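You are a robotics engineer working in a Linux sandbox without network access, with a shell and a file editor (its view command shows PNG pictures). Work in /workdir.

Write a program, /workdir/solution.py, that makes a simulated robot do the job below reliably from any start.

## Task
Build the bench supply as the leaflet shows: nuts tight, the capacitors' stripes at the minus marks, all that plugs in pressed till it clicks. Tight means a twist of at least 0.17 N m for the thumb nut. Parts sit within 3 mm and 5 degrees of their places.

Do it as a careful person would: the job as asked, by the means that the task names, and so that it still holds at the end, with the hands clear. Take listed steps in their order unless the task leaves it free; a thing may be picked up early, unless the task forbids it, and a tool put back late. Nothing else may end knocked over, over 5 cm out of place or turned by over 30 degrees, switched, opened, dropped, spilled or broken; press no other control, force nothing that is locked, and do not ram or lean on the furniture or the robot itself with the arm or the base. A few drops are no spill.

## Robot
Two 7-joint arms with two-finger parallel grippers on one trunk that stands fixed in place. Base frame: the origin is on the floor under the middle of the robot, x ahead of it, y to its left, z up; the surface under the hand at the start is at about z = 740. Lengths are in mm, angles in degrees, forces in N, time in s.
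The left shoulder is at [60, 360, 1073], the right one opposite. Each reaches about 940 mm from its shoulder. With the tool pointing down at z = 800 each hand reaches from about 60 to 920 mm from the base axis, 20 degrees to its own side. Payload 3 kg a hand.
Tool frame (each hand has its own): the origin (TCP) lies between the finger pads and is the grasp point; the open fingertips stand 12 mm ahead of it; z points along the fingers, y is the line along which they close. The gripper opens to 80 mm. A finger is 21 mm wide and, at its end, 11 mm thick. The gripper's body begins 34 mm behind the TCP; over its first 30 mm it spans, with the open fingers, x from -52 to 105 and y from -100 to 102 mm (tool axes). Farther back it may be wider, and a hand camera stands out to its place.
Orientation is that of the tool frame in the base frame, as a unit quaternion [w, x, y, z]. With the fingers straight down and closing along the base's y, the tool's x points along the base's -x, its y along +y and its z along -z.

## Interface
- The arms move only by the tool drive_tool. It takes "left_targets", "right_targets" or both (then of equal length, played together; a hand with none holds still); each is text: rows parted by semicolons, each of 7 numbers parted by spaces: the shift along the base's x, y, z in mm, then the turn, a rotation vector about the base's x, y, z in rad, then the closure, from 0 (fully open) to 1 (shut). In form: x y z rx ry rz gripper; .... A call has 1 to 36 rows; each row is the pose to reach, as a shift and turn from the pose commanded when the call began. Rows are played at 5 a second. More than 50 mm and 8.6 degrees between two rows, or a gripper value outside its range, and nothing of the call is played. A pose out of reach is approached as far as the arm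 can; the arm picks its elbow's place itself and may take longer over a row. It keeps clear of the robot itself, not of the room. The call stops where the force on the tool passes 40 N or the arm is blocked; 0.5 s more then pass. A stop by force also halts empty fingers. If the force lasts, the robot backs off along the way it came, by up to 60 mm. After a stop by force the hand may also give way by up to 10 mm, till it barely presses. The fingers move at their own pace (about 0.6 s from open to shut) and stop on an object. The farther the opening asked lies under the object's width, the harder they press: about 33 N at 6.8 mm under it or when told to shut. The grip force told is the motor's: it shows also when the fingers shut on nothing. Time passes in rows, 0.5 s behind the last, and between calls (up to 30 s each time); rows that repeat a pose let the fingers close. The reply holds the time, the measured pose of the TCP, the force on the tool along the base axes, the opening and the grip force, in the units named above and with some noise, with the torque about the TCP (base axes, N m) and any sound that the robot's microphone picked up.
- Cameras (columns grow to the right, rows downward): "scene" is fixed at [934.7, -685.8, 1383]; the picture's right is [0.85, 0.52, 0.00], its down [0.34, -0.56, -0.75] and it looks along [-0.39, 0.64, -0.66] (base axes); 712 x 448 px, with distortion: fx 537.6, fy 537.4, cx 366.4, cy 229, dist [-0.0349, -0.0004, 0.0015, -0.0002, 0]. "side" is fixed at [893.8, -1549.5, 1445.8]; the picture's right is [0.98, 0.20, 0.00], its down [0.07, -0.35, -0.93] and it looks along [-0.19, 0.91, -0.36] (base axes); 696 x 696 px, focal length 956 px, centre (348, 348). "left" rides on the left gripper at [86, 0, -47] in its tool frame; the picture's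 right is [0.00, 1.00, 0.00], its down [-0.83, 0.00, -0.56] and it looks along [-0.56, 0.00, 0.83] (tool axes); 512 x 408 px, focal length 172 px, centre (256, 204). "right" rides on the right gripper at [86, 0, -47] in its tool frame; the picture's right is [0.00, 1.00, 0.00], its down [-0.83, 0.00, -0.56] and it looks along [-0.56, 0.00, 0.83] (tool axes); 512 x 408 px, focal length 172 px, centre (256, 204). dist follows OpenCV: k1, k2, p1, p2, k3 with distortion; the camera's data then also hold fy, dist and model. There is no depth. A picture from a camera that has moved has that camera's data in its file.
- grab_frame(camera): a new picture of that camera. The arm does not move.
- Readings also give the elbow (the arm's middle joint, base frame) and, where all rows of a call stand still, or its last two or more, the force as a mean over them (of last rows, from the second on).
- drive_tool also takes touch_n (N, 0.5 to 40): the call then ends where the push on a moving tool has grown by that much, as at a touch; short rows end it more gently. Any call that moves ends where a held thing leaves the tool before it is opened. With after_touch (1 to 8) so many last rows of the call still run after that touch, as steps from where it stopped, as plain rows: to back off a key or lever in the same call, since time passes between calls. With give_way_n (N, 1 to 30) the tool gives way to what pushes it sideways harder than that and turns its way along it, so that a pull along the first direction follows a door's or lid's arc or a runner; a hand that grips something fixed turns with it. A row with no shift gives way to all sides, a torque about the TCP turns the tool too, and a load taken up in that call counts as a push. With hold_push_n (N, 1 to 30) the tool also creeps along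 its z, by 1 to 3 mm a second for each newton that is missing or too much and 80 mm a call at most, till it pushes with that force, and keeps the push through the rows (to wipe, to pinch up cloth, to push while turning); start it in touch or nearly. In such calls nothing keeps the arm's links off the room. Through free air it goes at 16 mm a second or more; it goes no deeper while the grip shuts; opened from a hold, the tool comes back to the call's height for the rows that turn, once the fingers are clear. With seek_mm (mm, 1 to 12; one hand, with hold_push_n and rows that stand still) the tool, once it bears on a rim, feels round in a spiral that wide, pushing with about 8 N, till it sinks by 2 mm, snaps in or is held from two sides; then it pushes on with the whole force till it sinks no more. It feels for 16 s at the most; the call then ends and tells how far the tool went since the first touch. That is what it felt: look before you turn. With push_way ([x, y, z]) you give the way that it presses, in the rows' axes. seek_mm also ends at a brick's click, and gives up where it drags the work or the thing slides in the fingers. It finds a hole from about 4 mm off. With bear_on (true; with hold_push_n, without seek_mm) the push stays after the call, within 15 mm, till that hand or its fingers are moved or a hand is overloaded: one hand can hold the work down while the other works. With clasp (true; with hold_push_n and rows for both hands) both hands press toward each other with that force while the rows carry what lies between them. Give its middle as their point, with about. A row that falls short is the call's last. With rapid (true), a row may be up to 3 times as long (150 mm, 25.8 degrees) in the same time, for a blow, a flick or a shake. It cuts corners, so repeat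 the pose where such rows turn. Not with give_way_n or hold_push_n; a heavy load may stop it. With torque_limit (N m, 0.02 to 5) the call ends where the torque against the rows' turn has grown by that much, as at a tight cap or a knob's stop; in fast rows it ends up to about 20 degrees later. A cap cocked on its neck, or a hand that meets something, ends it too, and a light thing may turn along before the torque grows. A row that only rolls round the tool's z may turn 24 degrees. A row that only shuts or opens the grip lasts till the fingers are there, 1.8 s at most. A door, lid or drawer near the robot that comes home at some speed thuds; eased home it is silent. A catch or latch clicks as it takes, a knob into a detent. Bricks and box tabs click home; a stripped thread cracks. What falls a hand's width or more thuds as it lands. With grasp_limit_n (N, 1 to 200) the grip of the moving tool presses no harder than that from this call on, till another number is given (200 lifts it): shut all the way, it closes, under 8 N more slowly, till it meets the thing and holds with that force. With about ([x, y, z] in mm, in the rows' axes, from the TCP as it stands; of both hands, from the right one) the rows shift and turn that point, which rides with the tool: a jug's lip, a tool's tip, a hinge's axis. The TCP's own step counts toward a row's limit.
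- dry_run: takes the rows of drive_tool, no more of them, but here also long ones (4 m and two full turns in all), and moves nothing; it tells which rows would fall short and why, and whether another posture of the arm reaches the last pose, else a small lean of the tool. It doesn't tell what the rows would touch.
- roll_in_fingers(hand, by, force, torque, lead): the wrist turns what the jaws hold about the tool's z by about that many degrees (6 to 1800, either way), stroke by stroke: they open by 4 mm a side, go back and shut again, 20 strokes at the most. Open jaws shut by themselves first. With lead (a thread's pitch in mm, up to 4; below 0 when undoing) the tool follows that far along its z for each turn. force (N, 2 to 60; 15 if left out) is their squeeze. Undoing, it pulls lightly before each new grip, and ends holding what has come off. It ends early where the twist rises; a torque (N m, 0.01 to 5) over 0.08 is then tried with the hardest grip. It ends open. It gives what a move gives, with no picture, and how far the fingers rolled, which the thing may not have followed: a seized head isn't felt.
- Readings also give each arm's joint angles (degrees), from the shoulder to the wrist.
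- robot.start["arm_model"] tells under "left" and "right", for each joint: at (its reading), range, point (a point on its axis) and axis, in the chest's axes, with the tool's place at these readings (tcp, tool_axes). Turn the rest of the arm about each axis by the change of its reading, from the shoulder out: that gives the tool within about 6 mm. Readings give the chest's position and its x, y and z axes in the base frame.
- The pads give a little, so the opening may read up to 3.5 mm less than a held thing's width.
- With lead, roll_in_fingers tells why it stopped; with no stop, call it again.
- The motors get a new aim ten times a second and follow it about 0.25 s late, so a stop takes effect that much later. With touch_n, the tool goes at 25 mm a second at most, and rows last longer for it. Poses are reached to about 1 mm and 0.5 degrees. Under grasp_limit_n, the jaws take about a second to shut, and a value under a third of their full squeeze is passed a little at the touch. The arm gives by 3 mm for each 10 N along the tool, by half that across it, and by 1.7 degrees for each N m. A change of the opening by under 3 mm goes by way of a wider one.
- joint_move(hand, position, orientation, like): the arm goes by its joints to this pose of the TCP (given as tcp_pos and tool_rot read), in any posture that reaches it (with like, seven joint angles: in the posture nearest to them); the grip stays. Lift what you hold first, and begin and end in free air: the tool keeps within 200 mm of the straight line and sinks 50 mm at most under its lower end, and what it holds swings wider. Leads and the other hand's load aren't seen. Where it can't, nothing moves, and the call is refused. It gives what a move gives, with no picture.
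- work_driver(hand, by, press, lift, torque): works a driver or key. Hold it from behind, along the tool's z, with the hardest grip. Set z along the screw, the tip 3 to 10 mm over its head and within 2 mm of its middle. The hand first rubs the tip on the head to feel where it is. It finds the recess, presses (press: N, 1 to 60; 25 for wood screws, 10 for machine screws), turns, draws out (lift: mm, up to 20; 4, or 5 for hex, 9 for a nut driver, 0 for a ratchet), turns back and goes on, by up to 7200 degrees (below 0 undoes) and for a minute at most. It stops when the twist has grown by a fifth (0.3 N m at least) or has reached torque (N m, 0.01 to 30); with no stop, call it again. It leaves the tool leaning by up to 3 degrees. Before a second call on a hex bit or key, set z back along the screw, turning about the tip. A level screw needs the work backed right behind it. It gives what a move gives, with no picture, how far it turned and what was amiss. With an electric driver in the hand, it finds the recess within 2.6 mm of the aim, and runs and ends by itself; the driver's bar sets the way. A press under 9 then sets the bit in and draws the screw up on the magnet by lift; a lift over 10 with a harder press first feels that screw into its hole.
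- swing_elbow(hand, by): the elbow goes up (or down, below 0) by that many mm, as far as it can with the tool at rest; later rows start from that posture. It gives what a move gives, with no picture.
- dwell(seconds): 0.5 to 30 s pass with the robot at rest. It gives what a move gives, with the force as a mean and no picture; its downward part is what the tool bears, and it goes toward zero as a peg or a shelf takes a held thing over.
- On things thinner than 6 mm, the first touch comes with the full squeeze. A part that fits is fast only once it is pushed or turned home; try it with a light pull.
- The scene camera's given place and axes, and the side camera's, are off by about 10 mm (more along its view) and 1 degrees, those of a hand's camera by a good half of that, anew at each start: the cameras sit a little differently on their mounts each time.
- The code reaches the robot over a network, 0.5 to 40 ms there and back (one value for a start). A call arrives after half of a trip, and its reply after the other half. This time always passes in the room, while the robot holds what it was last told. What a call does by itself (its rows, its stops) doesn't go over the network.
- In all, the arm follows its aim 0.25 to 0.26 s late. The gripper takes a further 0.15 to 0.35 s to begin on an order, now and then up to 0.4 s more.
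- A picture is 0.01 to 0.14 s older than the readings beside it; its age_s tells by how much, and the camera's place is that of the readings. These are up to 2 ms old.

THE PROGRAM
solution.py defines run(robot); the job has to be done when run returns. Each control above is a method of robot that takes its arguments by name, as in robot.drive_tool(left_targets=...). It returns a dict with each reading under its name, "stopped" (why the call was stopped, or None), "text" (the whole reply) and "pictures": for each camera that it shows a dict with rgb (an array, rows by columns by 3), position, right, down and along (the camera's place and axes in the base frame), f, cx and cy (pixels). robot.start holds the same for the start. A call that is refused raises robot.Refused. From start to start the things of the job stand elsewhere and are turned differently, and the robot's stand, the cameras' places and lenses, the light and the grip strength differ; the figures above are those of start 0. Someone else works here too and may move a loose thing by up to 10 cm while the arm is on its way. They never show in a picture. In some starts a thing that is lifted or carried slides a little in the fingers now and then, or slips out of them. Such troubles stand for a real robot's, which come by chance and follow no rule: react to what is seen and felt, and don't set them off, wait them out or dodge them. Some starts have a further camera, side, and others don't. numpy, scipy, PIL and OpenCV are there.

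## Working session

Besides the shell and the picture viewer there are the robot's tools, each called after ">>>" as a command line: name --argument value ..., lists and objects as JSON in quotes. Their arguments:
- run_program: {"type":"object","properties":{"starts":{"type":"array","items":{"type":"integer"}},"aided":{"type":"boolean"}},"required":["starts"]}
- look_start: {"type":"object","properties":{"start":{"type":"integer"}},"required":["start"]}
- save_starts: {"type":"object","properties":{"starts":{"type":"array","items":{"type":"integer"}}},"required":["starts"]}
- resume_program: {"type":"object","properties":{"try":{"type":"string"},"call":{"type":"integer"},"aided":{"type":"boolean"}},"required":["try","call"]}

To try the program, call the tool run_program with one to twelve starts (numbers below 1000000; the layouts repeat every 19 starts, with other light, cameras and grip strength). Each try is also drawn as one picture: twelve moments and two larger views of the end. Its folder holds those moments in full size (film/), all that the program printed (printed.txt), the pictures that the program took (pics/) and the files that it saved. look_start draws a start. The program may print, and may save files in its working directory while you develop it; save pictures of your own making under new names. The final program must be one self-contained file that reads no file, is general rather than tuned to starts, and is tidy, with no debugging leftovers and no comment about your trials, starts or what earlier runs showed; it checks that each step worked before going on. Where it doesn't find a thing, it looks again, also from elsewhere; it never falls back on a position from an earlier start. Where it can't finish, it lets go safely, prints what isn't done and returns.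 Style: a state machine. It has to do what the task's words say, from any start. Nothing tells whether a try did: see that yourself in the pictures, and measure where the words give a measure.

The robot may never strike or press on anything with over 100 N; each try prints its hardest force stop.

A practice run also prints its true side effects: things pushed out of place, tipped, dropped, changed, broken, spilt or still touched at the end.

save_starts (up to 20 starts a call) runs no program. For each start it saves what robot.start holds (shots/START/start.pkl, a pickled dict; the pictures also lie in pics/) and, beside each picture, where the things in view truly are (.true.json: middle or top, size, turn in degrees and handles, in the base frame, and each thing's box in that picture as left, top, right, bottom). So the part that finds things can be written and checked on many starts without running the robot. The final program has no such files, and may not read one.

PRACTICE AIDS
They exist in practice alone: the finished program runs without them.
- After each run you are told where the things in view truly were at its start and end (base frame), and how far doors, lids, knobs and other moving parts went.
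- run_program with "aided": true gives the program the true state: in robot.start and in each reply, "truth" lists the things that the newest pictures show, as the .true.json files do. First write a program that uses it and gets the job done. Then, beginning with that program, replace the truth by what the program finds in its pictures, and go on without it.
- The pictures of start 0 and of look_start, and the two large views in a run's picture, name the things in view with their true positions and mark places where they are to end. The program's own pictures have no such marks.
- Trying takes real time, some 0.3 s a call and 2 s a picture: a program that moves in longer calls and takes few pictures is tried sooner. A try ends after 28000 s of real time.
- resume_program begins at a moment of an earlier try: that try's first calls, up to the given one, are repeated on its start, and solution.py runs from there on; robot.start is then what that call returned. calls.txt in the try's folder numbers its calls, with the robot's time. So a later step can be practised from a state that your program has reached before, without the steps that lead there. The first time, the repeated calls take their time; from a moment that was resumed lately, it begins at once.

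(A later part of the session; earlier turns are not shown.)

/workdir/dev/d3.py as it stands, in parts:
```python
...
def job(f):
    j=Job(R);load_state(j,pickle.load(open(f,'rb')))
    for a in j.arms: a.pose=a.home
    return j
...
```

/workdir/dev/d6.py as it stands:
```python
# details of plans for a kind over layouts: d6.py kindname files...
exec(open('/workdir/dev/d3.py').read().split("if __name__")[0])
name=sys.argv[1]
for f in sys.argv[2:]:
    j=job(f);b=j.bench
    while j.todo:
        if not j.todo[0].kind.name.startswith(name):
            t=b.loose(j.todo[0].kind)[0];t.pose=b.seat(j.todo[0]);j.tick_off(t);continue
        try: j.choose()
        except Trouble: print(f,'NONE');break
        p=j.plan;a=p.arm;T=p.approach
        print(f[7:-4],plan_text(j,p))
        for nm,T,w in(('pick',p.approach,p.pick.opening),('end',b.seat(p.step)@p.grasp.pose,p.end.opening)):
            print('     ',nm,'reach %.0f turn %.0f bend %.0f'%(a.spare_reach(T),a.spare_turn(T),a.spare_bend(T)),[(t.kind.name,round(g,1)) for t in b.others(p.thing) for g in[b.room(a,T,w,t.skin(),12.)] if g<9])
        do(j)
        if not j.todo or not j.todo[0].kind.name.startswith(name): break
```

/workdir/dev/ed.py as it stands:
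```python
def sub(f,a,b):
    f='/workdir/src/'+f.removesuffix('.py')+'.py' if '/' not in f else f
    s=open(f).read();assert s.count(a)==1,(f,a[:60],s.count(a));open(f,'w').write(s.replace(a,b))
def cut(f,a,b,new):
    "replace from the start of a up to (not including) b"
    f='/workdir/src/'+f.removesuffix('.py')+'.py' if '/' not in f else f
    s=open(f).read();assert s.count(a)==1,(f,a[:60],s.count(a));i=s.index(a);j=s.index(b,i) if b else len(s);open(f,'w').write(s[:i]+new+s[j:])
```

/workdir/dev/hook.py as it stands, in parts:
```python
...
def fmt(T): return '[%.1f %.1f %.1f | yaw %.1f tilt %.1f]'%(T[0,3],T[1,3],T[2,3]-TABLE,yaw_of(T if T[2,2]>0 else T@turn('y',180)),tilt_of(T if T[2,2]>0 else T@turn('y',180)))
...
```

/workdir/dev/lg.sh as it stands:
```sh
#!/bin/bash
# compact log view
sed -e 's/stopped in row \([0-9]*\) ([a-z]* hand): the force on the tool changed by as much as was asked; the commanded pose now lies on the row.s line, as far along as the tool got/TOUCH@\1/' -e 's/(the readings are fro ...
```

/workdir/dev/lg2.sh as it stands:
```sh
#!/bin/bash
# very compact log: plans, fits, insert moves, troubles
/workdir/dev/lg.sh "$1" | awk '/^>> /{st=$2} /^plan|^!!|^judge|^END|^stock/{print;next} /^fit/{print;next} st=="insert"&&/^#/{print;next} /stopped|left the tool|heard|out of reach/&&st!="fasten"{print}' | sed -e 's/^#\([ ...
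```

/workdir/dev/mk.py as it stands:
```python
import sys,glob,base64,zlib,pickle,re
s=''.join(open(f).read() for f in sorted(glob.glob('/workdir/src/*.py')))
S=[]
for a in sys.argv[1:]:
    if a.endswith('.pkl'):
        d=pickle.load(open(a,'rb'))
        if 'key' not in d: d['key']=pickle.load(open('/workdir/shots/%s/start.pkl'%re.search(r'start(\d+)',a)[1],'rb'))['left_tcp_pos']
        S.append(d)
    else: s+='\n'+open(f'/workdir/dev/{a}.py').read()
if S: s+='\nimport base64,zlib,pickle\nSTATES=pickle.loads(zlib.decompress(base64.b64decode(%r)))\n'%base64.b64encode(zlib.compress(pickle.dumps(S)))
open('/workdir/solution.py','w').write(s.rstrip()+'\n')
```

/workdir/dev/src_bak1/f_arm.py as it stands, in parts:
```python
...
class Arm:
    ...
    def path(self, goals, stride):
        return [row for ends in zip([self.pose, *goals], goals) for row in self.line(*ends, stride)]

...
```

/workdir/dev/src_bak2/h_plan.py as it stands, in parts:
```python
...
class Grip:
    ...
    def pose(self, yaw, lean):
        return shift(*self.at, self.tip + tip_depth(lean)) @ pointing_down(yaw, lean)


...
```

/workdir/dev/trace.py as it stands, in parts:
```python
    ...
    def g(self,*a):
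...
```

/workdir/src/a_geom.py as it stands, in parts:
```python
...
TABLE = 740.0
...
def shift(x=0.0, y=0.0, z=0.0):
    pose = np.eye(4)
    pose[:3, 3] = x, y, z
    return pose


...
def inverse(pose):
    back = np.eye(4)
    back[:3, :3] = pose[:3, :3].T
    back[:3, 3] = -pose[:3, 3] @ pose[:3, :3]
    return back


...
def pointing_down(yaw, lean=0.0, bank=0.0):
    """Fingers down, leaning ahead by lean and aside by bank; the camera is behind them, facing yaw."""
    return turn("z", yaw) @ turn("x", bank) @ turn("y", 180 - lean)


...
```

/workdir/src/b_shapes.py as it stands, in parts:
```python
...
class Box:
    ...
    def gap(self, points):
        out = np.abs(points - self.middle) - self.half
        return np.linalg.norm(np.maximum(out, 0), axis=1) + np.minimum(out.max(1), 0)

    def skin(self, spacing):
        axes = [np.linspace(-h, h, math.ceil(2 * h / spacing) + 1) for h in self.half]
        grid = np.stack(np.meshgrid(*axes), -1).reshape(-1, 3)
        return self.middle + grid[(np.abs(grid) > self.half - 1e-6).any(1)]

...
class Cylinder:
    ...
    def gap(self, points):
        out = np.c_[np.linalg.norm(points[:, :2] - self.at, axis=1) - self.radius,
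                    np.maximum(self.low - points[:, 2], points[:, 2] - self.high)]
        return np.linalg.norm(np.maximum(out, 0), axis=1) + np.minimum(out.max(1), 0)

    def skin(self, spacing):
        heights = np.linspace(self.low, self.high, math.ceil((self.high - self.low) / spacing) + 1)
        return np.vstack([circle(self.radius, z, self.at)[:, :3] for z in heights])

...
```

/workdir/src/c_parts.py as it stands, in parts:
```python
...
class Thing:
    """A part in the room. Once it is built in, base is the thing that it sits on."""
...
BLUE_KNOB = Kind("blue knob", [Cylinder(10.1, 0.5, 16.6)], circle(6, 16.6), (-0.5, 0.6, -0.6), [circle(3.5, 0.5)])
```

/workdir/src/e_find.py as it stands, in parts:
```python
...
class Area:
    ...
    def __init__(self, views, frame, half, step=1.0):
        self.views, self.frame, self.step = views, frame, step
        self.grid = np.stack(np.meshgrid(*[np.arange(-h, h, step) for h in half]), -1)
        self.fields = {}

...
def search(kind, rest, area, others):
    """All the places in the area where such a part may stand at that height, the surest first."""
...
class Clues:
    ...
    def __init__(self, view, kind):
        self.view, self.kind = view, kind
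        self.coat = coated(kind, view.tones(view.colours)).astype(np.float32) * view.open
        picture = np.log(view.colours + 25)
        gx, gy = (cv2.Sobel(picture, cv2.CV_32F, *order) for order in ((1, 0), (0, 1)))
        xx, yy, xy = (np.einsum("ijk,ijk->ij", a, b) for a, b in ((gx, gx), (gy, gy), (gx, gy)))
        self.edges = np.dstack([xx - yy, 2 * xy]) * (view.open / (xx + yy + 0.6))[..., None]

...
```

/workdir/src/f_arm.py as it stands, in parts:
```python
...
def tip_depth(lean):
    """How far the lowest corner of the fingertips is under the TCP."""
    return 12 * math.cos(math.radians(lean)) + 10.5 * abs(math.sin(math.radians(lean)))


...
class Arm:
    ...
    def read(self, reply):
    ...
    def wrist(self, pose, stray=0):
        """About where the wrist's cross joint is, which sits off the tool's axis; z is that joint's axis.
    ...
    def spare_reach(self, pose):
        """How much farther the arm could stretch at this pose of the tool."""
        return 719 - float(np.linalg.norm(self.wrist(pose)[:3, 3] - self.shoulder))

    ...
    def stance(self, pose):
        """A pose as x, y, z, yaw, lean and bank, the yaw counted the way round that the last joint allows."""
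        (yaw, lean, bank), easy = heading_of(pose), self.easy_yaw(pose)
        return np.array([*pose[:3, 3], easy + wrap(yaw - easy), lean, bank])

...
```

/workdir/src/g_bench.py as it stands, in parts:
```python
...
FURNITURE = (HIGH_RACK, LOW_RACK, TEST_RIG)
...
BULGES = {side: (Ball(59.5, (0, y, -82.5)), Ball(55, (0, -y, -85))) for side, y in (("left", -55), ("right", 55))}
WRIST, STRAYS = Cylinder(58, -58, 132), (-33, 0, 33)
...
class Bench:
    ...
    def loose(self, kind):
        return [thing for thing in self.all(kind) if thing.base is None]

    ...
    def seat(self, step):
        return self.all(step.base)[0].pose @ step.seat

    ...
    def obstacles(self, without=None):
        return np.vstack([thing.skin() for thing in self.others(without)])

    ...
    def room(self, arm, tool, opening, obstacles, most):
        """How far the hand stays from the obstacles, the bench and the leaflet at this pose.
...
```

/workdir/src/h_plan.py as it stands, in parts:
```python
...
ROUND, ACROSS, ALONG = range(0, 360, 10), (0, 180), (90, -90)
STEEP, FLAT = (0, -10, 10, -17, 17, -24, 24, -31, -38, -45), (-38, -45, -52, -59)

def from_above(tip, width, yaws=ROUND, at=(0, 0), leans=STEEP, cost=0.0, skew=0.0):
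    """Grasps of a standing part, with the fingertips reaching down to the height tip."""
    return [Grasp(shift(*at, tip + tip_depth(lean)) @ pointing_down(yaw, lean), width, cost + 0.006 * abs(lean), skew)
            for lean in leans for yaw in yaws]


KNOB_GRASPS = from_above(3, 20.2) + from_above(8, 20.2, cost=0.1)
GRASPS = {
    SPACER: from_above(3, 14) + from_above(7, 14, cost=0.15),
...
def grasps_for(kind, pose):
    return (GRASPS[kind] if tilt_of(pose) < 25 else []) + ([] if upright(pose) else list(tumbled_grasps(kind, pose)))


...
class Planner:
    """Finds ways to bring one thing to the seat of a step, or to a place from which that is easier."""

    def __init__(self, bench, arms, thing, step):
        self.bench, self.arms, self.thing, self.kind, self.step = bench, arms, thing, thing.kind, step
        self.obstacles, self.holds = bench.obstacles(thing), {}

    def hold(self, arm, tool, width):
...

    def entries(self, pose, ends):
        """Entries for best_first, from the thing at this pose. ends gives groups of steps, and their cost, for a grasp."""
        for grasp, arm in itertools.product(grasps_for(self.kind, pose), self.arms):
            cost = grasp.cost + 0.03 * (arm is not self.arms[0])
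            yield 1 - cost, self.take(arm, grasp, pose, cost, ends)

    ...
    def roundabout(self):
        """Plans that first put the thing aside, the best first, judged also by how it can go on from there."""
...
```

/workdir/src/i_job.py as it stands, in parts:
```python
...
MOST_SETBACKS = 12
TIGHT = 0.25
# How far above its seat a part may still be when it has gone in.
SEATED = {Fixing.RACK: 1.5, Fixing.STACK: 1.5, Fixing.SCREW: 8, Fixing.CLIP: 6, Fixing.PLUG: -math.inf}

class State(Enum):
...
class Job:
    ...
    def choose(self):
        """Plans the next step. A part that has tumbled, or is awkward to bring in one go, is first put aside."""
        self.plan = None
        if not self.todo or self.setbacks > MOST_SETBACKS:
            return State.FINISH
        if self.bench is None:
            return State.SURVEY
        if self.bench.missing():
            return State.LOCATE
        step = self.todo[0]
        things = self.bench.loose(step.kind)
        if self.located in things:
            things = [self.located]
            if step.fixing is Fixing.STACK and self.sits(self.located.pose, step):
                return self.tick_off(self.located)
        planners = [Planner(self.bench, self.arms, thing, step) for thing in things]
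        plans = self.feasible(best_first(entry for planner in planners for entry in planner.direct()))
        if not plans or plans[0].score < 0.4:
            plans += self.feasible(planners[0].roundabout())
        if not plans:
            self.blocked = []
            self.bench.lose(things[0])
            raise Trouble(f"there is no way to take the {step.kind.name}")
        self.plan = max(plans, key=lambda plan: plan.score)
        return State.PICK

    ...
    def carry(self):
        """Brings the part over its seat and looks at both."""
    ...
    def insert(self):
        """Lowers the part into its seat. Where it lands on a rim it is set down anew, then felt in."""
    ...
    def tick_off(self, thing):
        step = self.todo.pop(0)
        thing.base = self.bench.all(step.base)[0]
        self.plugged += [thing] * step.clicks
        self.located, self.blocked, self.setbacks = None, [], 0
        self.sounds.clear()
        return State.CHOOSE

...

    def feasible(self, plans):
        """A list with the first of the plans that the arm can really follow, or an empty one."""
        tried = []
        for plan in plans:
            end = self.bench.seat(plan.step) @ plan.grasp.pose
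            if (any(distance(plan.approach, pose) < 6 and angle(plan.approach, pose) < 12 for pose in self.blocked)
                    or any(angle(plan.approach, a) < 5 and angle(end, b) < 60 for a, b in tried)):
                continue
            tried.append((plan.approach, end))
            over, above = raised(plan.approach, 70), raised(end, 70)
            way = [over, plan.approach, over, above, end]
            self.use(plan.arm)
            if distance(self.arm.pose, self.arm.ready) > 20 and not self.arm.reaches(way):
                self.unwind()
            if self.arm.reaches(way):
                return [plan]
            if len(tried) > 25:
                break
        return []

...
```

```bash
cd /workdir && cat > dev/k9.py <<'E'
exec(open('/workdir/dev/d3.py').read().split("if __name__")[0])
for n in(12,15,3):
  j=job('dev/st/%d.pkl'%n);b=j.bench
  while j.todo[0].kind is not BLUE_KNOB:
    t=b.loose(j.todo[0].kind)[0];t.pose=b.seat(j.todo[0]);j.tick_off(t)
  t=b.loose(BLUE_KNOB)[0];a=[a for a in j.arms if a.side=='right'][0];O=b.obstacles(t)
  print(n,fmt(t.pose),[(u.kind.name,fmt(u.pose)) for u in b.things if u.kind in FURNITURE])
  for lean in(-31,-38,-45,-52):
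    o=[]
    for yaw in range(150,240,10):
        T=shift(*t.pose[:2,3],TABLE+8+tip_depth(lean))@pointing_down(yaw,lean)
        o.append('%d:%.0f/%.0f/%.0f'%(yaw,a.spare_reach(T),b.room(a,T,32.,O,30.),min(WRIST.gap(carry(inverse(a.wrist(T,s)),O)).min() for s in STRAYS)))
    print('  ',lean,' '.join(o))
E
python3 dev/k9.py; dev/lg2.sh runs/028_start31/log.txt 200 | grep -A3 "^plan blue" | head; dev/lg.sh runs/028_start31/log.txt | grep -A12 "choose blue" | cut -c1-240 | tail -32
```

```text
12 [912.3 -125.9 0.0 | yaw -48.0 tilt 0.0] [('high rack', '[788.1 -229.7 0.0 | yaw -45.0 tilt 0.0]'), ('low rack', '[731.4 -286.3 0.0 | yaw -45.0 tilt 0.0]'), ('test rig', '[1015.6 -273.8 0.0 | yaw -45.0 tilt 0.0]')]
   -31 150:-27/-36/21 160:-18/-29/13 170:-11/-22/6 180:-7/-13/3 190:-5/-2/5 200:-5/8/9 210:-7/11/17 220:-12/15/33 230:-20/14/59
   -38 150:-20/-38/-4 160:-10/-26/-14 170:-3/-19/-16 180:1/-9/-12 190:3/-11/-11 200:3/-9/-9 210:2/-3/-3 220:-4/16/17 230:-10/15/36
   -45 150:-14/-41/-28 160:-4/-29/-36 170:3/-16/-39 180:6/-5/-38 190:7/-22/-27 200:7/-25/-25 210:6/-14/-14 220:1/11/14 230:-3/11/14
   -52 150:-11/-44/-46 160:0/-32/-53 170:6/-18/-55 180:7/-26/-51 190:7/-33/-53 200:7/-44/-44 210:7/-32/-32 220:6/-5/-5 230:1/-4/-4
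15 [906.8 -122.6 0.0 | yaw -51.3 tilt 0.0] [('high rack', '[788.3 -230.0 0.0 | yaw -45.0 tilt 0.0]'), ('low rack', '[731.8 -286.6 0.0 | yaw -45.0 tilt 0.0]'), ('test rig', '[1015.7 -273.5 0.0 | yaw -45.0 tilt 0.0]')]
   -31 150:-23/-18/17 160:-14/-10/13 170:-7/-3/3 180:-3/-1/-1 190:-1/-2/-2 200:-1/4/4 210:-3/15/15 220:-7/21/21 230:-16/26/59
   -38 150:-16/-20/-2 160:-6/-8/-8 170:1/-12/-12 180:5/-16/-16 190:7/-20/-20 200:7/-19/-19 210:6/-6/-6 220:0/5/5 230:-6/20/36
   -45 150:-10/-23/-21 160:0/-11/-23 170:7/-24/-31 180:10/-28/-33 190:11/-33/-33 200:11/-37/-37 210:10/-29/-29 220:5/11/14 230:1/11/15
   -52 150:-7/-26/-34 160:4/-14/-43 170:10/-31/-57 180:12/-37/-57 190:11/-49/-54 200:11/-51/-51 210:11/-36/-36 220:10/-5/-5 230:5/-3/-3
3 [896.5 -108.1 0.0 | yaw -41.4 tilt 0.0] [('high rack', '[788.0 -229.2 0.0 | yaw -45.1 tilt 0.0]'), ('low rack', '[731.6 -285.6 0.0 | yaw -44.7 tilt 0.0]'), ('test rig', '[1014.9 -273.3 0.0 | yaw -45.0 tilt 0.0]')]
   -31 150:-19/-22/22 160:-9/-14/14 170:-2/-8/7 180:2/1/1 190:5/-0/-0 200:5/5/5 210:3/16/16 220:-1/21/21 230:-10/28/59
   -38 150:-11/-24/5 160:-1/-12/-4 170:6/-4/-11 180:11/-16/-16 190:13/-21/-21 200:13/-19/-19 210:12/-6/-6 220:7/-0/-0 230:0/20/36
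   -45 150:-6/-27/-18 160:5/-15/-25 170:12/-24/-35 180:16/-30/-36 190:17/-34/-34 200:17/-38/-38 210:16/-27/-27 220:11/-11/-11 230:8/11/14
   -52 150:-3/-30/-30 160:9/-18/-47 170:15/-4/-56 180:17/-37/-57 190:17/-47/-56 200:16/-50/-50 210:17/-43/-43 220:16/-6/-6 230:12/-5/-5
plan blue knob CLIP right score -0.22 ease 0.10/1.00 w 20 skew 0 z 23 lean -39->-17 bank 0 yaw 216->202 open 32/32 cost 0.20 [916.9 -122.4 2.0 | yaw -53.7 tilt 22.4] cpu 6
slid blue knob [-0. 0. 0.3] [0. 0. 0.] 0.17
slid blue knob [0. -0. 0.3] [0. 0. 0.] 0.16
slid blue knob [0. -0. 1.] [0. 0. 0.] 0.18
>> choose blue knob
#464 dry_run {} right hand would fall short: row 3 (row 3: joint 2, 7 at its end (1 is at the shoulder); short by 12.0 mm and 0.0 degrees; another posture of the arm reaches the last pose)
#464 dry_run {} right hand would fall short: row 3 (row 3: joint 2, 7 at its end (1 is at the shoulder); short by 12.0 mm and 0.0 degrees; another posture of the arm reaches the last pose)
#464 dry_run {} right hand would fall short: row 3, 8 (row 3: joint 2, 7 at its end (1 is at the shoulder); short by 12.0 mm and 0.0 degrees; another posture of the arm reaches the last pose)
#464 dry_run {} right hand would fall short: row 3 (row 3: joint 2, 7 at its end (1 is at the shoulder); short by 12.0 mm and 0.0 degrees; another posture of the arm reaches the last pose)
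#464 dry_run {} right hand would fall short: row 3 (row 3: joint 2, 7 at its end (1 is at the shoulder); short by 12.0 mm and 0.0 degrees; another posture of the arm reaches the last pose)
#464 dry_run {} right hand would fall short: row 3 (row 3: joint 2, 7 at its end (1 is at the shoulder); short by 12.0 mm and 0.0 degrees; another posture of the arm reaches the last pose)
#464 dry_run {} right hand would fall short: row 3, 8, 9 (row 3: joint 2, 7 at its end (1 is at the shoulder); short by 12.0 mm and 0.0 degrees; another posture of the arm reaches the last pose)
#464 dry_run {} right hand would fall short: row 3, 8, 9 (row 3: joint 2, 7 at its end (1 is at the shoulder); short by 12.0 mm and 0.0 degrees; another posture of the arm reaches the last pose)
!! TROUBLE choose Trouble(there is no way to take the blue knob)
>> recover blue knob
>> choose blue knob
>> locate blue knob
#465 t=900 r n=11 [215.0, -24.4, -65.9] -> 874.2 -157.7 46.5 F[-0.7, 0.7, -0.2] op 79.7 g 0 
#467 t=902 r n=8 [-8.1, 15.0, 0.9] -> 866.6 -142.6 48.8 F[0.1, -1.2, -0.3] op 79.7 g 0 
#469 t=904 r n=8 [-3.5, 16.7, -1.4] -> 863.6 -126.1 47.0 F[0.3, 0.3, 0.6] op 79.7 g 0 
#471 t=906 r n=9 [-7.5, 20.6, 36.1] -> 856.1 -105.6 82.9 F[0.7, -0.5, -0.6] op 79.7 g 0 
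judge anyhow blue knob [w063, w064, w065, w066] [ 912. -126. 740.] 90 [916.9 -122.4 2.0 | yaw -53.7 tilt 22.4] [ 914. -124. 750.] 0.56 cpu 8
judge located blue knob [916.9 -122.4 2.0 | yaw -53.7 tilt 22.4]
>> choose blue knob
#472 dry_run {} right hand would fall short: row 3 (row 3: joint 2, 7 at its end (1 is at the shoulder); short by 24.0 mm and 0.0 degrees; another posture of the arm reaches the last pose)
#472 dry_run {} right hand would fall short: row 3 (row 3: joint 2, 7 at its end (1 is at the shoulder); short by 24.0 mm and 0.0 degrees; another posture of the arm reaches the last pose)
#472 dry_run {} right hand would fall short: row 3 (row 3: joint 2, 7 at its end (1 is at the shoulder); short by 24.0 mm and 0.0 degrees; another posture of the arm reaches the last pose)
#472 dry_run {} every row is in reach
#472 dry_run {} right hand would fall short: row 3 (row 3: joint 2, 7 at its end (1 is at the shoulder); short by 24.0 mm and 0.0 degrees; another posture of the arm reaches the last pose)
#472 dry_run {} right hand would fall short: row 3 (row 3: joint 2, 7 at its end (1 is at the shoulder); short by 24.0 mm and 0.0 degrees; another posture of the arm reaches the last pose)
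#472 dry_run {} right hand would fall short: row 3 (row 3: joint 2, 7 at its end (1 is at the shoulder); short by 24.0 mm and 0.0 degrees; another posture of the arm reaches the last pose)
#472 dry_run {} right hand would fall short: row 3 (row 3: joint 2, 7 at its end (1 is at the shoulder); short by 24.0 mm and 0.0 degrees; another posture of the arm reaches the last pose)
#472 dry_run {} right hand would fall short: row 3 (row 3: joint 2, 7 at its end (1 is at the shoulder); short by 34.0 mm and 0.0 degrees; another posture of the arm reaches the last pose)
plan blue knob CLIP right score -0.22 ease 0.10/1.00 w 20 skew 0 z 23 lean -39->-17 bank 0 yaw 216->202 open 32/32 cost 0.20 [916.9 -122.4 2.0 | yaw -53.7 tilt 22.4] cpu 6
>> pick blue knob
#473 t=925 r n=13 [53.6, -21.5, -15.1] -> 908.7 -127.2 67.6 F[-0.5, -0.1, -0.6] op 32.0 g 0 
```

```bash
cd /workdir && python3 - <<'E'
import sys;sys.path.insert(0,'dev')
from ed import *
sub('h_plan','''    def __init__(self, bench, arms, thing, step):
        self.bench, self.arms, self.thing, self.kind, self.step = bench, arms, thing, thing.kind, step
        self.obstacles, self.holds = bench.obstacles(thing), {}
''','''    def __init__(self, bench, arms, thing, step, coming=()):
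        self.bench, self.arms, self.thing, self.kind, self.step = bench, arms, thing, thing.kind, step
        self.obstacles, self.holds = np.vstack([bench.obstacles(thing), *[part.skin() for part in coming]]), {}
''')
sub('h_plan','''    def entries(self, pose, ends):''','''    def ease(self, enough):
        """How comfortably the thing can be taken, as far as it matters."""
        best = -1.0
        for grasp, arm in itertools.product(grasps_for(self.kind, self.thing.pose), self.arms):
            hold = self.hold(arm, self.thing.pose @ grasp.approach, grasp.span)
            best = max(best, hold.ease) if hold else best
            if best > enough:
                break
        return best

    def entries(self, pose, ends):''')
sub('i_job','''        planners = [Planner(self.bench, self.arms, thing, step) for thing in things]
''','''        self.plan = None if self.setbacks > 3 else self.fetch_early()
        if self.plan:
            return State.PICK
        planners = [Planner(self.bench, self.arms, thing, step) for thing in things]
''')
sub('i_job','''    def feasible(self, plans):''','''    def fetch_early(self):
        """A plan to put aside a part that the next step would make hard to take, or None."""
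        coming = [Thing(self.todo[0].kind, self.bench.seat(self.todo[0]))]
        for step in self.todo[1:]:
            for thing in self.bench.loose(step.kind):
                later = Planner(self.bench, self.arms, thing, step, coming).ease(AWKWARD)
                now = Planner(self.bench, self.arms, thing, step)
                if later < AWKWARD and now.ease(later + 0.1) > later + 0.1:
                    return next(iter(self.feasible(now.roundabout())), None)
        return None

    def feasible(self, plans):''')
sub('i_job',"TIGHT = 0.25\n","TIGHT = 0.25\nAWKWARD = 0.3\n")
E
cat > dev/all19.sh <<'E'
export OMP_NUM_THREADS=1; cd /workdir; (python3 dev/d3.py dev/st/{0..9}.pkl > /tmp/a1 2>&1 &  python3 dev/d3.py dev/st/{10..18}.pkl > /tmp/a2 2>&1; wait); cat /tmp/a1 /tmp/a2 | python3 -c "
import sys,re
for l in sys.stdin:
    h,_,r=l.partition('s ');print(h,[(i,x.strip()) for i,x in enumerate(r.split(';')) if not re.search(r' [lr]0\.[6789]|tran l0.0|capa r0.5',x) or '-' in x.split()[0]])"
E
bash dev/all19.sh
```

```text
Still running in the background as job /tmp/bash_jobs.1000/585133a2ba08 (pid 4317).
```

```bash
cat /tmp/a1 /tmp/a2 | cut -c1-700; ps aux | grep d3.py | head -3
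```

```text
0 71s spac l0.97; spac l0.98; tran l0.03; boar l0.97; clam l0.99; thum l0.98; thum l0.98; thum l0.97; capa r0.93; capa r0.60/-24; rela r0.98; rect r0.98; fuse r0.91/-10; heat r0.97; fan r0.86/-17w41; REST-red  r-0.47/-45(10s); pane r0.90w44; mete r0.87/17; red  r0.96; blue r0.17/-31
1 49s spac l0.97; spac l0.97; tran l0.03; boar l0.97; clam l0.98; thum l0.99; thum l0.97; thum l0.88/17; capa r0.93; capa r0.60/-24; rela r0.98; rect r0.97; fuse r0.91/-10; heat r0.97; REST-fan r0.03/-38w12; fan r0.80/24w41; pane l0.87w44; mete r0.58/24; REST-blue r-0.40/-38; red  r0.86/17; blue r0.97
2 36s spac l0.97; spac l0.98; tran l0.03; boar l0.97; clam l0.99; thum l0.99; thum l0.97; thum l0.97; capa r0.93; capa r0.58/-24; rela r0.98; rect r0.98; fuse r0.91/-10; heat r0.97; REST-fan r0.17/17w12; fan r0.96w41; pane r0.97w56; mete r0.75/24; red  r0.92/10; blue r0.00/-31
3 65s spac l0.97; spac l0.98; tran l0.03; boar l0.96; clam l0.99; thum l0.98; thum l0.98; thum l0.97; capa r0.93; capa r0.63/-24; rela r0.98; rect r0.98; fuse r0.91/-10; heat r0.97; fan r0.92/-10w41; pane r0.97w56; mete r0.82/17; REST-blue r-0.53/-38; red  r0.81/-24; blue r0.96
4 29s spac l0.97; spac l0.97; tran l0.03; boar l0.97; clam l0.99; thum l0.99; thum l0.98; thum l0.98; capa r0.93; capa r0.60/-24; rela r0.98; rect r0.98; fuse r0.91/-10; heat r0.97; fan r0.92/-10w41; pane r0.84/10w44; mete r0.73/24; red  r0.89/-10; blue r0.83/-24
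5 53s spac l0.97; spac l0.97; tran l0.03; boar l0.97; clam l0.99; thum l0.99; thum l0.98; thum l0.97; capa r0.93; capa r0.61/-24; rela r0.98; rect r0.98; fuse r0.91/-10; heat r0.97; REST-fan r0.42/-38w41; fan r0.74/-17w41; pane r0.84/10w44; mete r0.61/24; red  r0.74/-31; blue r0.92/-10
6 84s spac l0.97; spac l0.98; tran l0.03; boar l0.97; clam l0.99; thum l0.99; thum l0.98; thum l0.97; capa r0.93; capa r0.59/-24; rela r0.98; rect r0.98; fuse r0.91/-10; heat r0.97; fan r0.78/-17w41; pane r0.97w56; mete r0.93/10; red  r0.77/-24; blue r0.78/17
7 72s spac l0.97; spac l0.97; tran l0.03; boar l0.96; clam l0.99; thum l0.99; thum l0.98; thum l0.97; capa r0.93; capa r0.60/-24; rela r0.98; rect r0.98; fuse r0.91/-10; heat r0.97; REST-fan r-0.18/-45w12; fan r0.95w41; pane r0.84/10w44; mete r0.92; red  r0.78/24; blue r0.66/-24
8 29s spac l0.97; spac l0.98; tran l0.03; boar l0.97; clam l0.99; thum l0.99; thum l0.98; thum l0.97; capa r0.93; capa r0.61/-24; rela r0.98; rect r0.97; fuse r0.91/-10; heat r0.97; REST-fan r-0.51/-45w12; fan r0.95w41; pane r0.97w56; mete r0.92/10; red  r0.80/-24; blue r0.83/-24
9 20s spac l0.97; spac l0.97; tran l0.03; boar l0.97; clam l0.98; thum l0.99; thum l0.98; thum l0.97; capa r0.93; capa r0.61/-24; rela r0.98; rect r0.97; fuse r0.91/-10; heat r0.97; REST-fan r0.53/-24w41; fan r0.98w41; pane r0.97w56; mete r0.92/10; red  r0.85/-17; blue r0.92/-10
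10 139s spac l0.97(12s); spac l0.97(8s); tran l0.03(9s); boar l0.97(8s); clam l0.99(9s); thum l0.99(9s); thum l0.98(11s); thum l0.97(8s); capa r0.93(8s); capa r0.59/-24(10s); rela r0.98; rect r0.98(8s); fuse r0.91/-10(8s); heat r0.97(8s); fan r0.88/-17w41; pane r0.91w44; mete r0.71/24; red  r0.92/10; blue r0.79/-24
11 46s spac l0.97; spac l0.97; tran l0.03; boar l0.96; clam l0.99; thum l0.99; thum l0.98; thum l0.97; capa r0.93; capa r0.60/-24; rela r0.98; rect r0.98; fuse r0.91/-10; heat r0.97; REST-fan r0.07/-45w12; fan r0.95w41; pane r0.91/-10w56; mete r0.92/10; red  r0.95; blue r0.51/-24
12 46s spac l0.97; spac l0.97; tran l0.03; boar l0.97; clam l0.99; thum l0.99; thum l0.98; thum l0.97; capa r0.93; capa r0.56/-31; rela r0.98; rect r0.97; fuse r0.91/-10; heat r0.97; REST-fan r0.20/-45w12; fan r0.94w41; pane r0.90w44; mete r0.69/10; REST-blue r-0.89/-38; red  r0.76/-17; blue r0.97
13 38s spac l0.97; spac l0.98; tran l0.03; boar l0.97; clam l0.99; thum l0.99; thum l0.98; thum l0.97; capa r0.93; capa r0.60/-24; rela r0.98; rect r0.97; fuse r0.91/-10; heat r0.97; REST-fan r-0.11/-45w12; fan r0.94w41; pane r0.90w44; mete r0.82/17; red  r0.80/-24; blue r0.68/10
14 66s spac l0.97; spac l0.97; tran l0.03; boar l0.97; clam l0.99; thum l0.99; thum l0.98; thum l0.97; capa r0.93; capa r0.60/-24; rela r0.98; rect r0.98; fuse r0.91/-10; heat r0.97; fan r0.86/-17w41; REST-red  r-0.03/-24; pane r0.92w56; mete r0.92/10; red  r0.96; blue r0.62/-24
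15 36s spac l0.97; spac l0.98; tran l0.03; boar l0.97; clam l0.99; thum l0.99; thum l0.98; thum l0.97; capa r0.93; capa r0.61/-24; rela r0.98; rect r0.98; fuse r0.91/-10; heat r0.97; REST-blue r-0.95/-38; REST-fan r0.51/24w12; fan r0.96w41; pane r0.90w44; mete r0.74/24; red  r0.81/-24; blue r0.97
16 58s spac l0.97; spac l0.97; tran l0.03; boar l0.96; clam l0.99; thum l0.98; thum l0.97; thum l0.98; capa r0.93; capa r0.59/-24; rela r0.98; rect r0.98; fuse r0.91/-10; heat r0.97; REST-fan r0.46/-31w41; fan r0.98w41; pane r0.91/-10w56; mete r0.92/10; red  r0.78/-24; blue r0.55
17 78s spac l0.97; spac l0.97; tran l0.03; boar l0.97; clam l0.99; thum l0.98; thum l0.97; thum l0.97; capa r0.93; capa r0.57/-31; rela r0.98; rect r0.98; fuse r0.91/-10; heat r0.97; REST-fan r-0.39/-45w12; fan r0.91w41; pane r0.98w56; mete r0.99; red  r0.85/10; blue r0.37/-31
18 95s spac l0.97; spac l0.97; tran l0.03; boar l0.97; clam l0.99; thum l0.98; thum l0.98; thum l0.97; capa r0.93; capa r0.57/-24(8s); rela r0.98; rect r0.97; fuse r0.91/-10; heat r0.97; REST-fan r-0.25/-45w12; fan r0.95w41; pane r0.90w44; mete r0.75/10; red  r0.74/-31; blue r0.91/10
agent     4454  0.0  0.0   4320  2636 ?        S    18:56   0:00 grep d3.py
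```

```bash
cd /workdir && cat > dev/k9.py <<'E'
exec(open('/workdir/dev/d3.py').read().split("if __name__")[0])
base=list(KNOB_GRASPS)
more=[replace(g,pose=g.pose@shift(z=-5)) for g in from_above(3,20.2,range(0,360,5),leans=(-31,-38,-42,-45,-48,-52))]
for n in map(int,sys.argv[1:]):
  j=job('dev/st/%d.pkl'%n);b=j.bench;o=[];t=b.loose(BLUE_KNOB)[0];a=[a for a in j.arms if a.side=='right']
  while True:
    if len(j.todo)<=7:
      r=[]
      for G in(base,more):
        P=Planner(b,a,t,None)
        e=max([(h.ease,h.stance[3],h.stance[4]) for g in G for h in[P.hold(a[0],t.pose@g.approach,g.span)] if h],default=(-1,0,0))
        r.append('%.2f@%.0f/%.0f'%e)
      o.append('%s %s'%(j.todo[0].kind.name[:4],'|'.join(r)))
    if j.todo[0].kind is BLUE_KNOB: break
    u=b.loose(j.todo[0].kind)[0];u.pose=b.seat(j.todo[0]);j.tick_off(u)
  print(n,*o,sep='\n   ')
E
export OMP_NUM_THREADS=1; python3 dev/k9.py 1 3 12 > /tmp/a1 & python3 dev/k9.py 15 2 > /tmp/a2; wait; cat /tmp/a1 /tmp/a2
```

```text
1
   fuse 0.18@189/-31|0.31@194/-31
   heat 0.18@189/-31|0.31@194/-31
   fan 0.18@189/-31|0.31@194/-31
   pane 0.30@199/-31|0.37@204/-31
   mete 0.30@199/-31|0.37@204/-31
   red  0.42@219/-38|0.59@219/-48
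   blue 0.26@219/-38|0.41@224/-42
3
   fuse 0.20@199/-31|0.29@194/-31
   heat 0.20@199/-31|0.29@194/-31
   fan 0.20@199/-31|0.29@194/-31
   pane 0.20@199/-31|0.29@194/-31
   mete 0.20@199/-31|0.29@194/-31
   red  0.32@219/-38|0.40@224/-45
   blue 0.21@229/-45|0.40@224/-45
12
   fuse 0.02@192/-38|0.11@192/-38
   heat 0.02@192/-38|0.11@192/-38
   fan 0.02@192/-38|0.11@192/-38
   pane 0.13@192/-38|0.36@197/-42
   mete 0.04@212/-38|0.19@207/-38
   red  0.04@212/-38|0.14@212/-38
   blue 0.02@222/-45|0.24@217/-48
15
   fuse -0.06@179/-38|0.07@194/-31
   heat -0.06@179/-38|0.07@194/-31
   fan -0.06@179/-38|0.07@194/-31
   pane -1.00@0/0|0.07@194/-31
   mete -1.00@0/0|0.07@194/-31
   red  0.09@229/-45|0.42@219/-48
   blue 0.09@229/-45|0.38@219/-48
2
   fuse 0.37@197/-31|0.27@217/-31
   heat 0.37@197/-31|0.27@217/-31
   fan 0.37@197/-31|0.27@217/-31
   pane 0.37@197/-31|0.27@217/-31
   mete 0.37@197/-31|0.27@217/-31
   red  0.41@197/-31|0.50@197/-31
   blue 0.41@197/-31|0.50@197/-31
```

```bash
cd /workdir && python3 - <<'E'
import sys;sys.path.insert(0,'dev')
from ed import *
sub('h_plan','''    def __init__(self, bench, arms, thing, step, coming=()):
        self.bench, self.arms, self.thing, self.kind, self.step = bench, arms, thing, thing.kind, step
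        self.obstacles, self.holds = np.vstack([bench.obstacles(thing), *[part.skin() for part in coming]]), {}
''','''    def __init__(self, bench, arms, thing, step):
        self.bench, self.arms, self.thing, self.kind, self.step = bench, arms, thing, thing.kind, step
        self.obstacles, self.holds = bench.obstacles(thing), {}
''')
cut('h_plan',"    def ease(self, enough):","    def entries(self, pose, ends):","")
sub('i_job','''        self.plan = None if self.setbacks > 3 else self.fetch_early()
        if self.plan:
            return State.PICK
''','')
cut('i_job',"    def fetch_early(self):","    def feasible(self, plans):","")
sub('i_job',"AWKWARD = 0.3\n","")
sub('h_plan',"KNOB_GRASPS = from_above(3, 20.2) + from_above(8, 20.2, cost=0.1)\n",'''KNOB_GRASPS = from_above(3, 20.2) + from_above(8, 20.2, cost=0.1) + [
    replace(grasp, pose=grasp.pose @ shift(z=-5)) for grasp in from_above(3, 20.2, range(0, 360, 5), leans=FLAT, cost=0.12)]
''')
sub('h_plan',"(-38, -45, -52, -59)","(-38, -43, -48, -54)")
E
export OMP_NUM_THREADS=1; python3 dev/d6.py blue dev/st/{0,1,2,3,12,15}.pkl > /tmp/a1 &  python3 dev/d6.py fan dev/st/{1,2,7,8,11,12,13,17,18}.pkl | grep -A1 REST | grep -v '^--' > /tmp/a2; wait; cat /tmp/a1 /tmp/a2
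```

```text
0 blue knob CLIP right score 0.13 ease 0.57/0.87 w 20 skew 0 z 24 lean -31->-31 bank 0 yaw 200->200 open 32/32 cost 0.29 [880.1 -87.5 0.0 | yaw -39.6 tilt 0.0]
      pick reach 14 turn 27 bend 46 [('red knob', 5.3)]
      end reach 250 turn 28 bend 12 [('red knob', 7.1)]
1 blue knob CLIP right score -0.16 ease 0.41/0.88 w 20 skew 0 z 23 lean -43->-43 bank 0 yaw 224->64 open 32/32 cost 0.38 [893.6 -106.9 0.0 | yaw -41.4 tilt 0.0]
      pick reach 13 turn -3 bend 37 []
      end reach 70 turn 155 bend 111 [('meter', 7.2)]
2 blue knob CLIP right score -0.04 ease 0.33/0.83 w 20 skew 0 z 19 lean -31->-31 bank 0 yaw 207->207 open 32/32 cost 0.19 [889.8 -104.3 0.0 | yaw -43.3 tilt 0.0]
      pick reach 8 turn 18 bend 48 []
      end reach 286 turn 16 bend 8 []
3 blue knob CLIP right score -0.17 ease 0.41/0.88 w 20 skew 0 z 23 lean -43->-43 bank 0 yaw 224->64 open 32/32 cost 0.38 [896.5 -108.1 0.0 | yaw -41.4 tilt 0.0]
      pick reach 11 turn -3 bend 38 []
      end reach 88 turn 156 bend 108 [('meter', 7.2)]
12 blue knob CLIP right score -0.41 ease 0.24/0.51 w 20 skew 0 z 22 lean -48->-48 bank 0 yaw 217->77 open 32/32 cost 0.41 [912.3 -125.9 0.0 | yaw -48.0 tilt 0.0]
      pick reach 6 turn 3 bend 32 [('chassis', 6.2), ('board', 6.2), ('panel', 6.2), ('transformer', 6.2), ('clamp disc', 6.2), ('heat sink', 6.2), ('relay', 6.2), ('fuse carrier', 6.2), ('capacitor', 6.2), ('capacitor', 6.2), ('rectifier', 6.2), ('meter', 6.2), ('thumb nut', 6.2), ('thumb nut', 6.2), ('thumb nut', 6.2), ('spacer', 6.2), ('spacer', 6.2), ('fan', 6.2), ('red knob', 6.2), ('high rack', 5.0), ('low rack', 6.2), ('test rig', 6.2), ("board's stand", 6.2)]
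      end reach 85 turn 162 bend 108 [('meter', 4.5), ('red knob', 4.7)]
15 blue knob CLIP right score -0.25 ease 0.38/0.99 w 20 skew 0 z 22 lean -48->-48 bank 0 yaw 219->-101 open 32/32 cost 0.41 [906.8 -122.6 0.0 | yaw -51.3 tilt 0.0]
      pick reach 10 turn 1 bend 31 [('chassis', 6.2), ('board', 6.2), ('panel', 5.8), ('transformer', 6.2), ('clamp disc', 6.2), ('heat sink', 6.2), ('relay', 6.2), ('fuse carrier', 6.2), ('capacitor', 6.2), ('capacitor', 6.2), ('rectifier', 6.2), ('meter', 4.4), ('thumb nut', 6.2), ('thumb nut', 6.2), ('thumb nut', 6.2), ('spacer', 6.2), ('spacer', 6.2), ('fan', 6.2), ('red knob', 3.7), ('high rack', 6.2), ('low rack', 6.2), ('test rig', 6.2), ("board's stand", 6.2)]
      end reach 245 turn 15 bend 26 [('red knob', 8.1)]
1 fan REST right score -0.04 ease 0.78/1.00 w 12 skew -24 z 43 lean -38->-38 bank 0 yaw 207->120 open 41/24 cost 0.33 [901.0 -216.1 0.0 | yaw -39.0 tilt 0.0]
      pick reach 42 turn 8 bend 33 []
2 fan REST right score 0.14 ease 0.64/1.00 w 12 skew 0 z 39 lean 17->17 bank 0 yaw 36->0 open 24/24 cost 0.10 [884.6 -283.9 0.0 | yaw -53.7 tilt 0.0]
      pick reach 18 turn 152 bend 66 [('high rack', 5.5)]
7 fan REST right score -0.22 ease 0.66/1.00 w 12 skew -24 z 43 lean -43->-43 bank 0 yaw 216->120 open 41/24 cost 0.36 [909.3 -124.9 0.0 | yaw -30.5 tilt 0.0]
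      pick reach 17 turn 5 bend 34 []
8 fan REST right score -0.55 ease 0.42/1.00 w 12 skew -24 z 43 lean -48->-48 bank 0 yaw 216->120 open 41/24 cost 0.39 [930.7 -197.9 0.0 | yaw -29.7 tilt 0.0]
      pick reach 12 turn -2 bend 33 [('test rig', 6.7)]
11 fan REST right score 0.02 ease 0.91/1.00 w 12 skew -24 z 43 lean -48->-48 bank 0 yaw 202->120 open 41/24 cost 0.39 [920.3 -166.9 0.0 | yaw -44.3 tilt 0.0]
      pick reach 23 turn 18 bend 23 []
12 fan REST right score 0.12 ease 0.95/1.00 w 12 skew -12 z 43 lean -43->-43 bank 0 yaw 190->90 open 33/24 cost 0.36 [927.3 -207.2 0.0 | yaw -68.2 tilt 0.0]
      pick reach 24 turn 29 bend 29 []
13 fan REST right score -0.22 ease 0.68/1.00 w 12 skew -24 z 43 lean -43->-43 bank 0 yaw 188->-30 open 41/24 cost 0.36 [920.9 -145.7 0.0 | yaw -58.0 tilt 0.0]
      pick reach 17 turn 36 bend 31 [('meter', 8.5)]
17 fan REST right score -0.45 ease 0.50/1.00 w 12 skew -24 z 43 lean -48->-48 bank 0 yaw 195->120 open 41/24 cost 0.39 [940.3 -211.4 0.0 | yaw -50.9 tilt 0.0]
      pick reach 13 turn 22 bend 26 [('high rack', 8.3)]
18 fan REST right score -0.30 ease 0.63/1.00 w 12 skew -24 z 43 lean -48->-48 bank 0 yaw 206->120 open 41/24 cost 0.39 [919.4 -134.1 0.0 | yaw -40.3 tilt 0.0]
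      pick reach 16 turn 15 bend 26 []
```

```bash
cd /workdir && grep -n "fetch_early\|AWKWARD\|coming" src/* ; grep -n "FLAT" src/h_plan.py | head; python3 dev/mk.py hook trace && python3 -c "import ast;ast.parse(open('solution.py').read());print('ok')"
```

```text
82:STEEP, FLAT = (0, -10, 10, -17, 17, -24, 24, -31, -38, -45), (-38, -43, -48, -54)
92:    replace(grasp, pose=grasp.pose @ shift(z=-5)) for grasp in from_above(3, 20.2, range(0, 360, 5), leans=FLAT, cost=0.12)]
104:    FAN: from_above(24, 12, ALONG) + from_above(24, 41, ACROSS) + from_above(29, 41, ACROSS, leans=FLAT, cost=0.05)
106:       for grasp in from_above(27, 12, (yaw,), (0, yaw / 10), FLAT, 0.1, skew)],
ok
```

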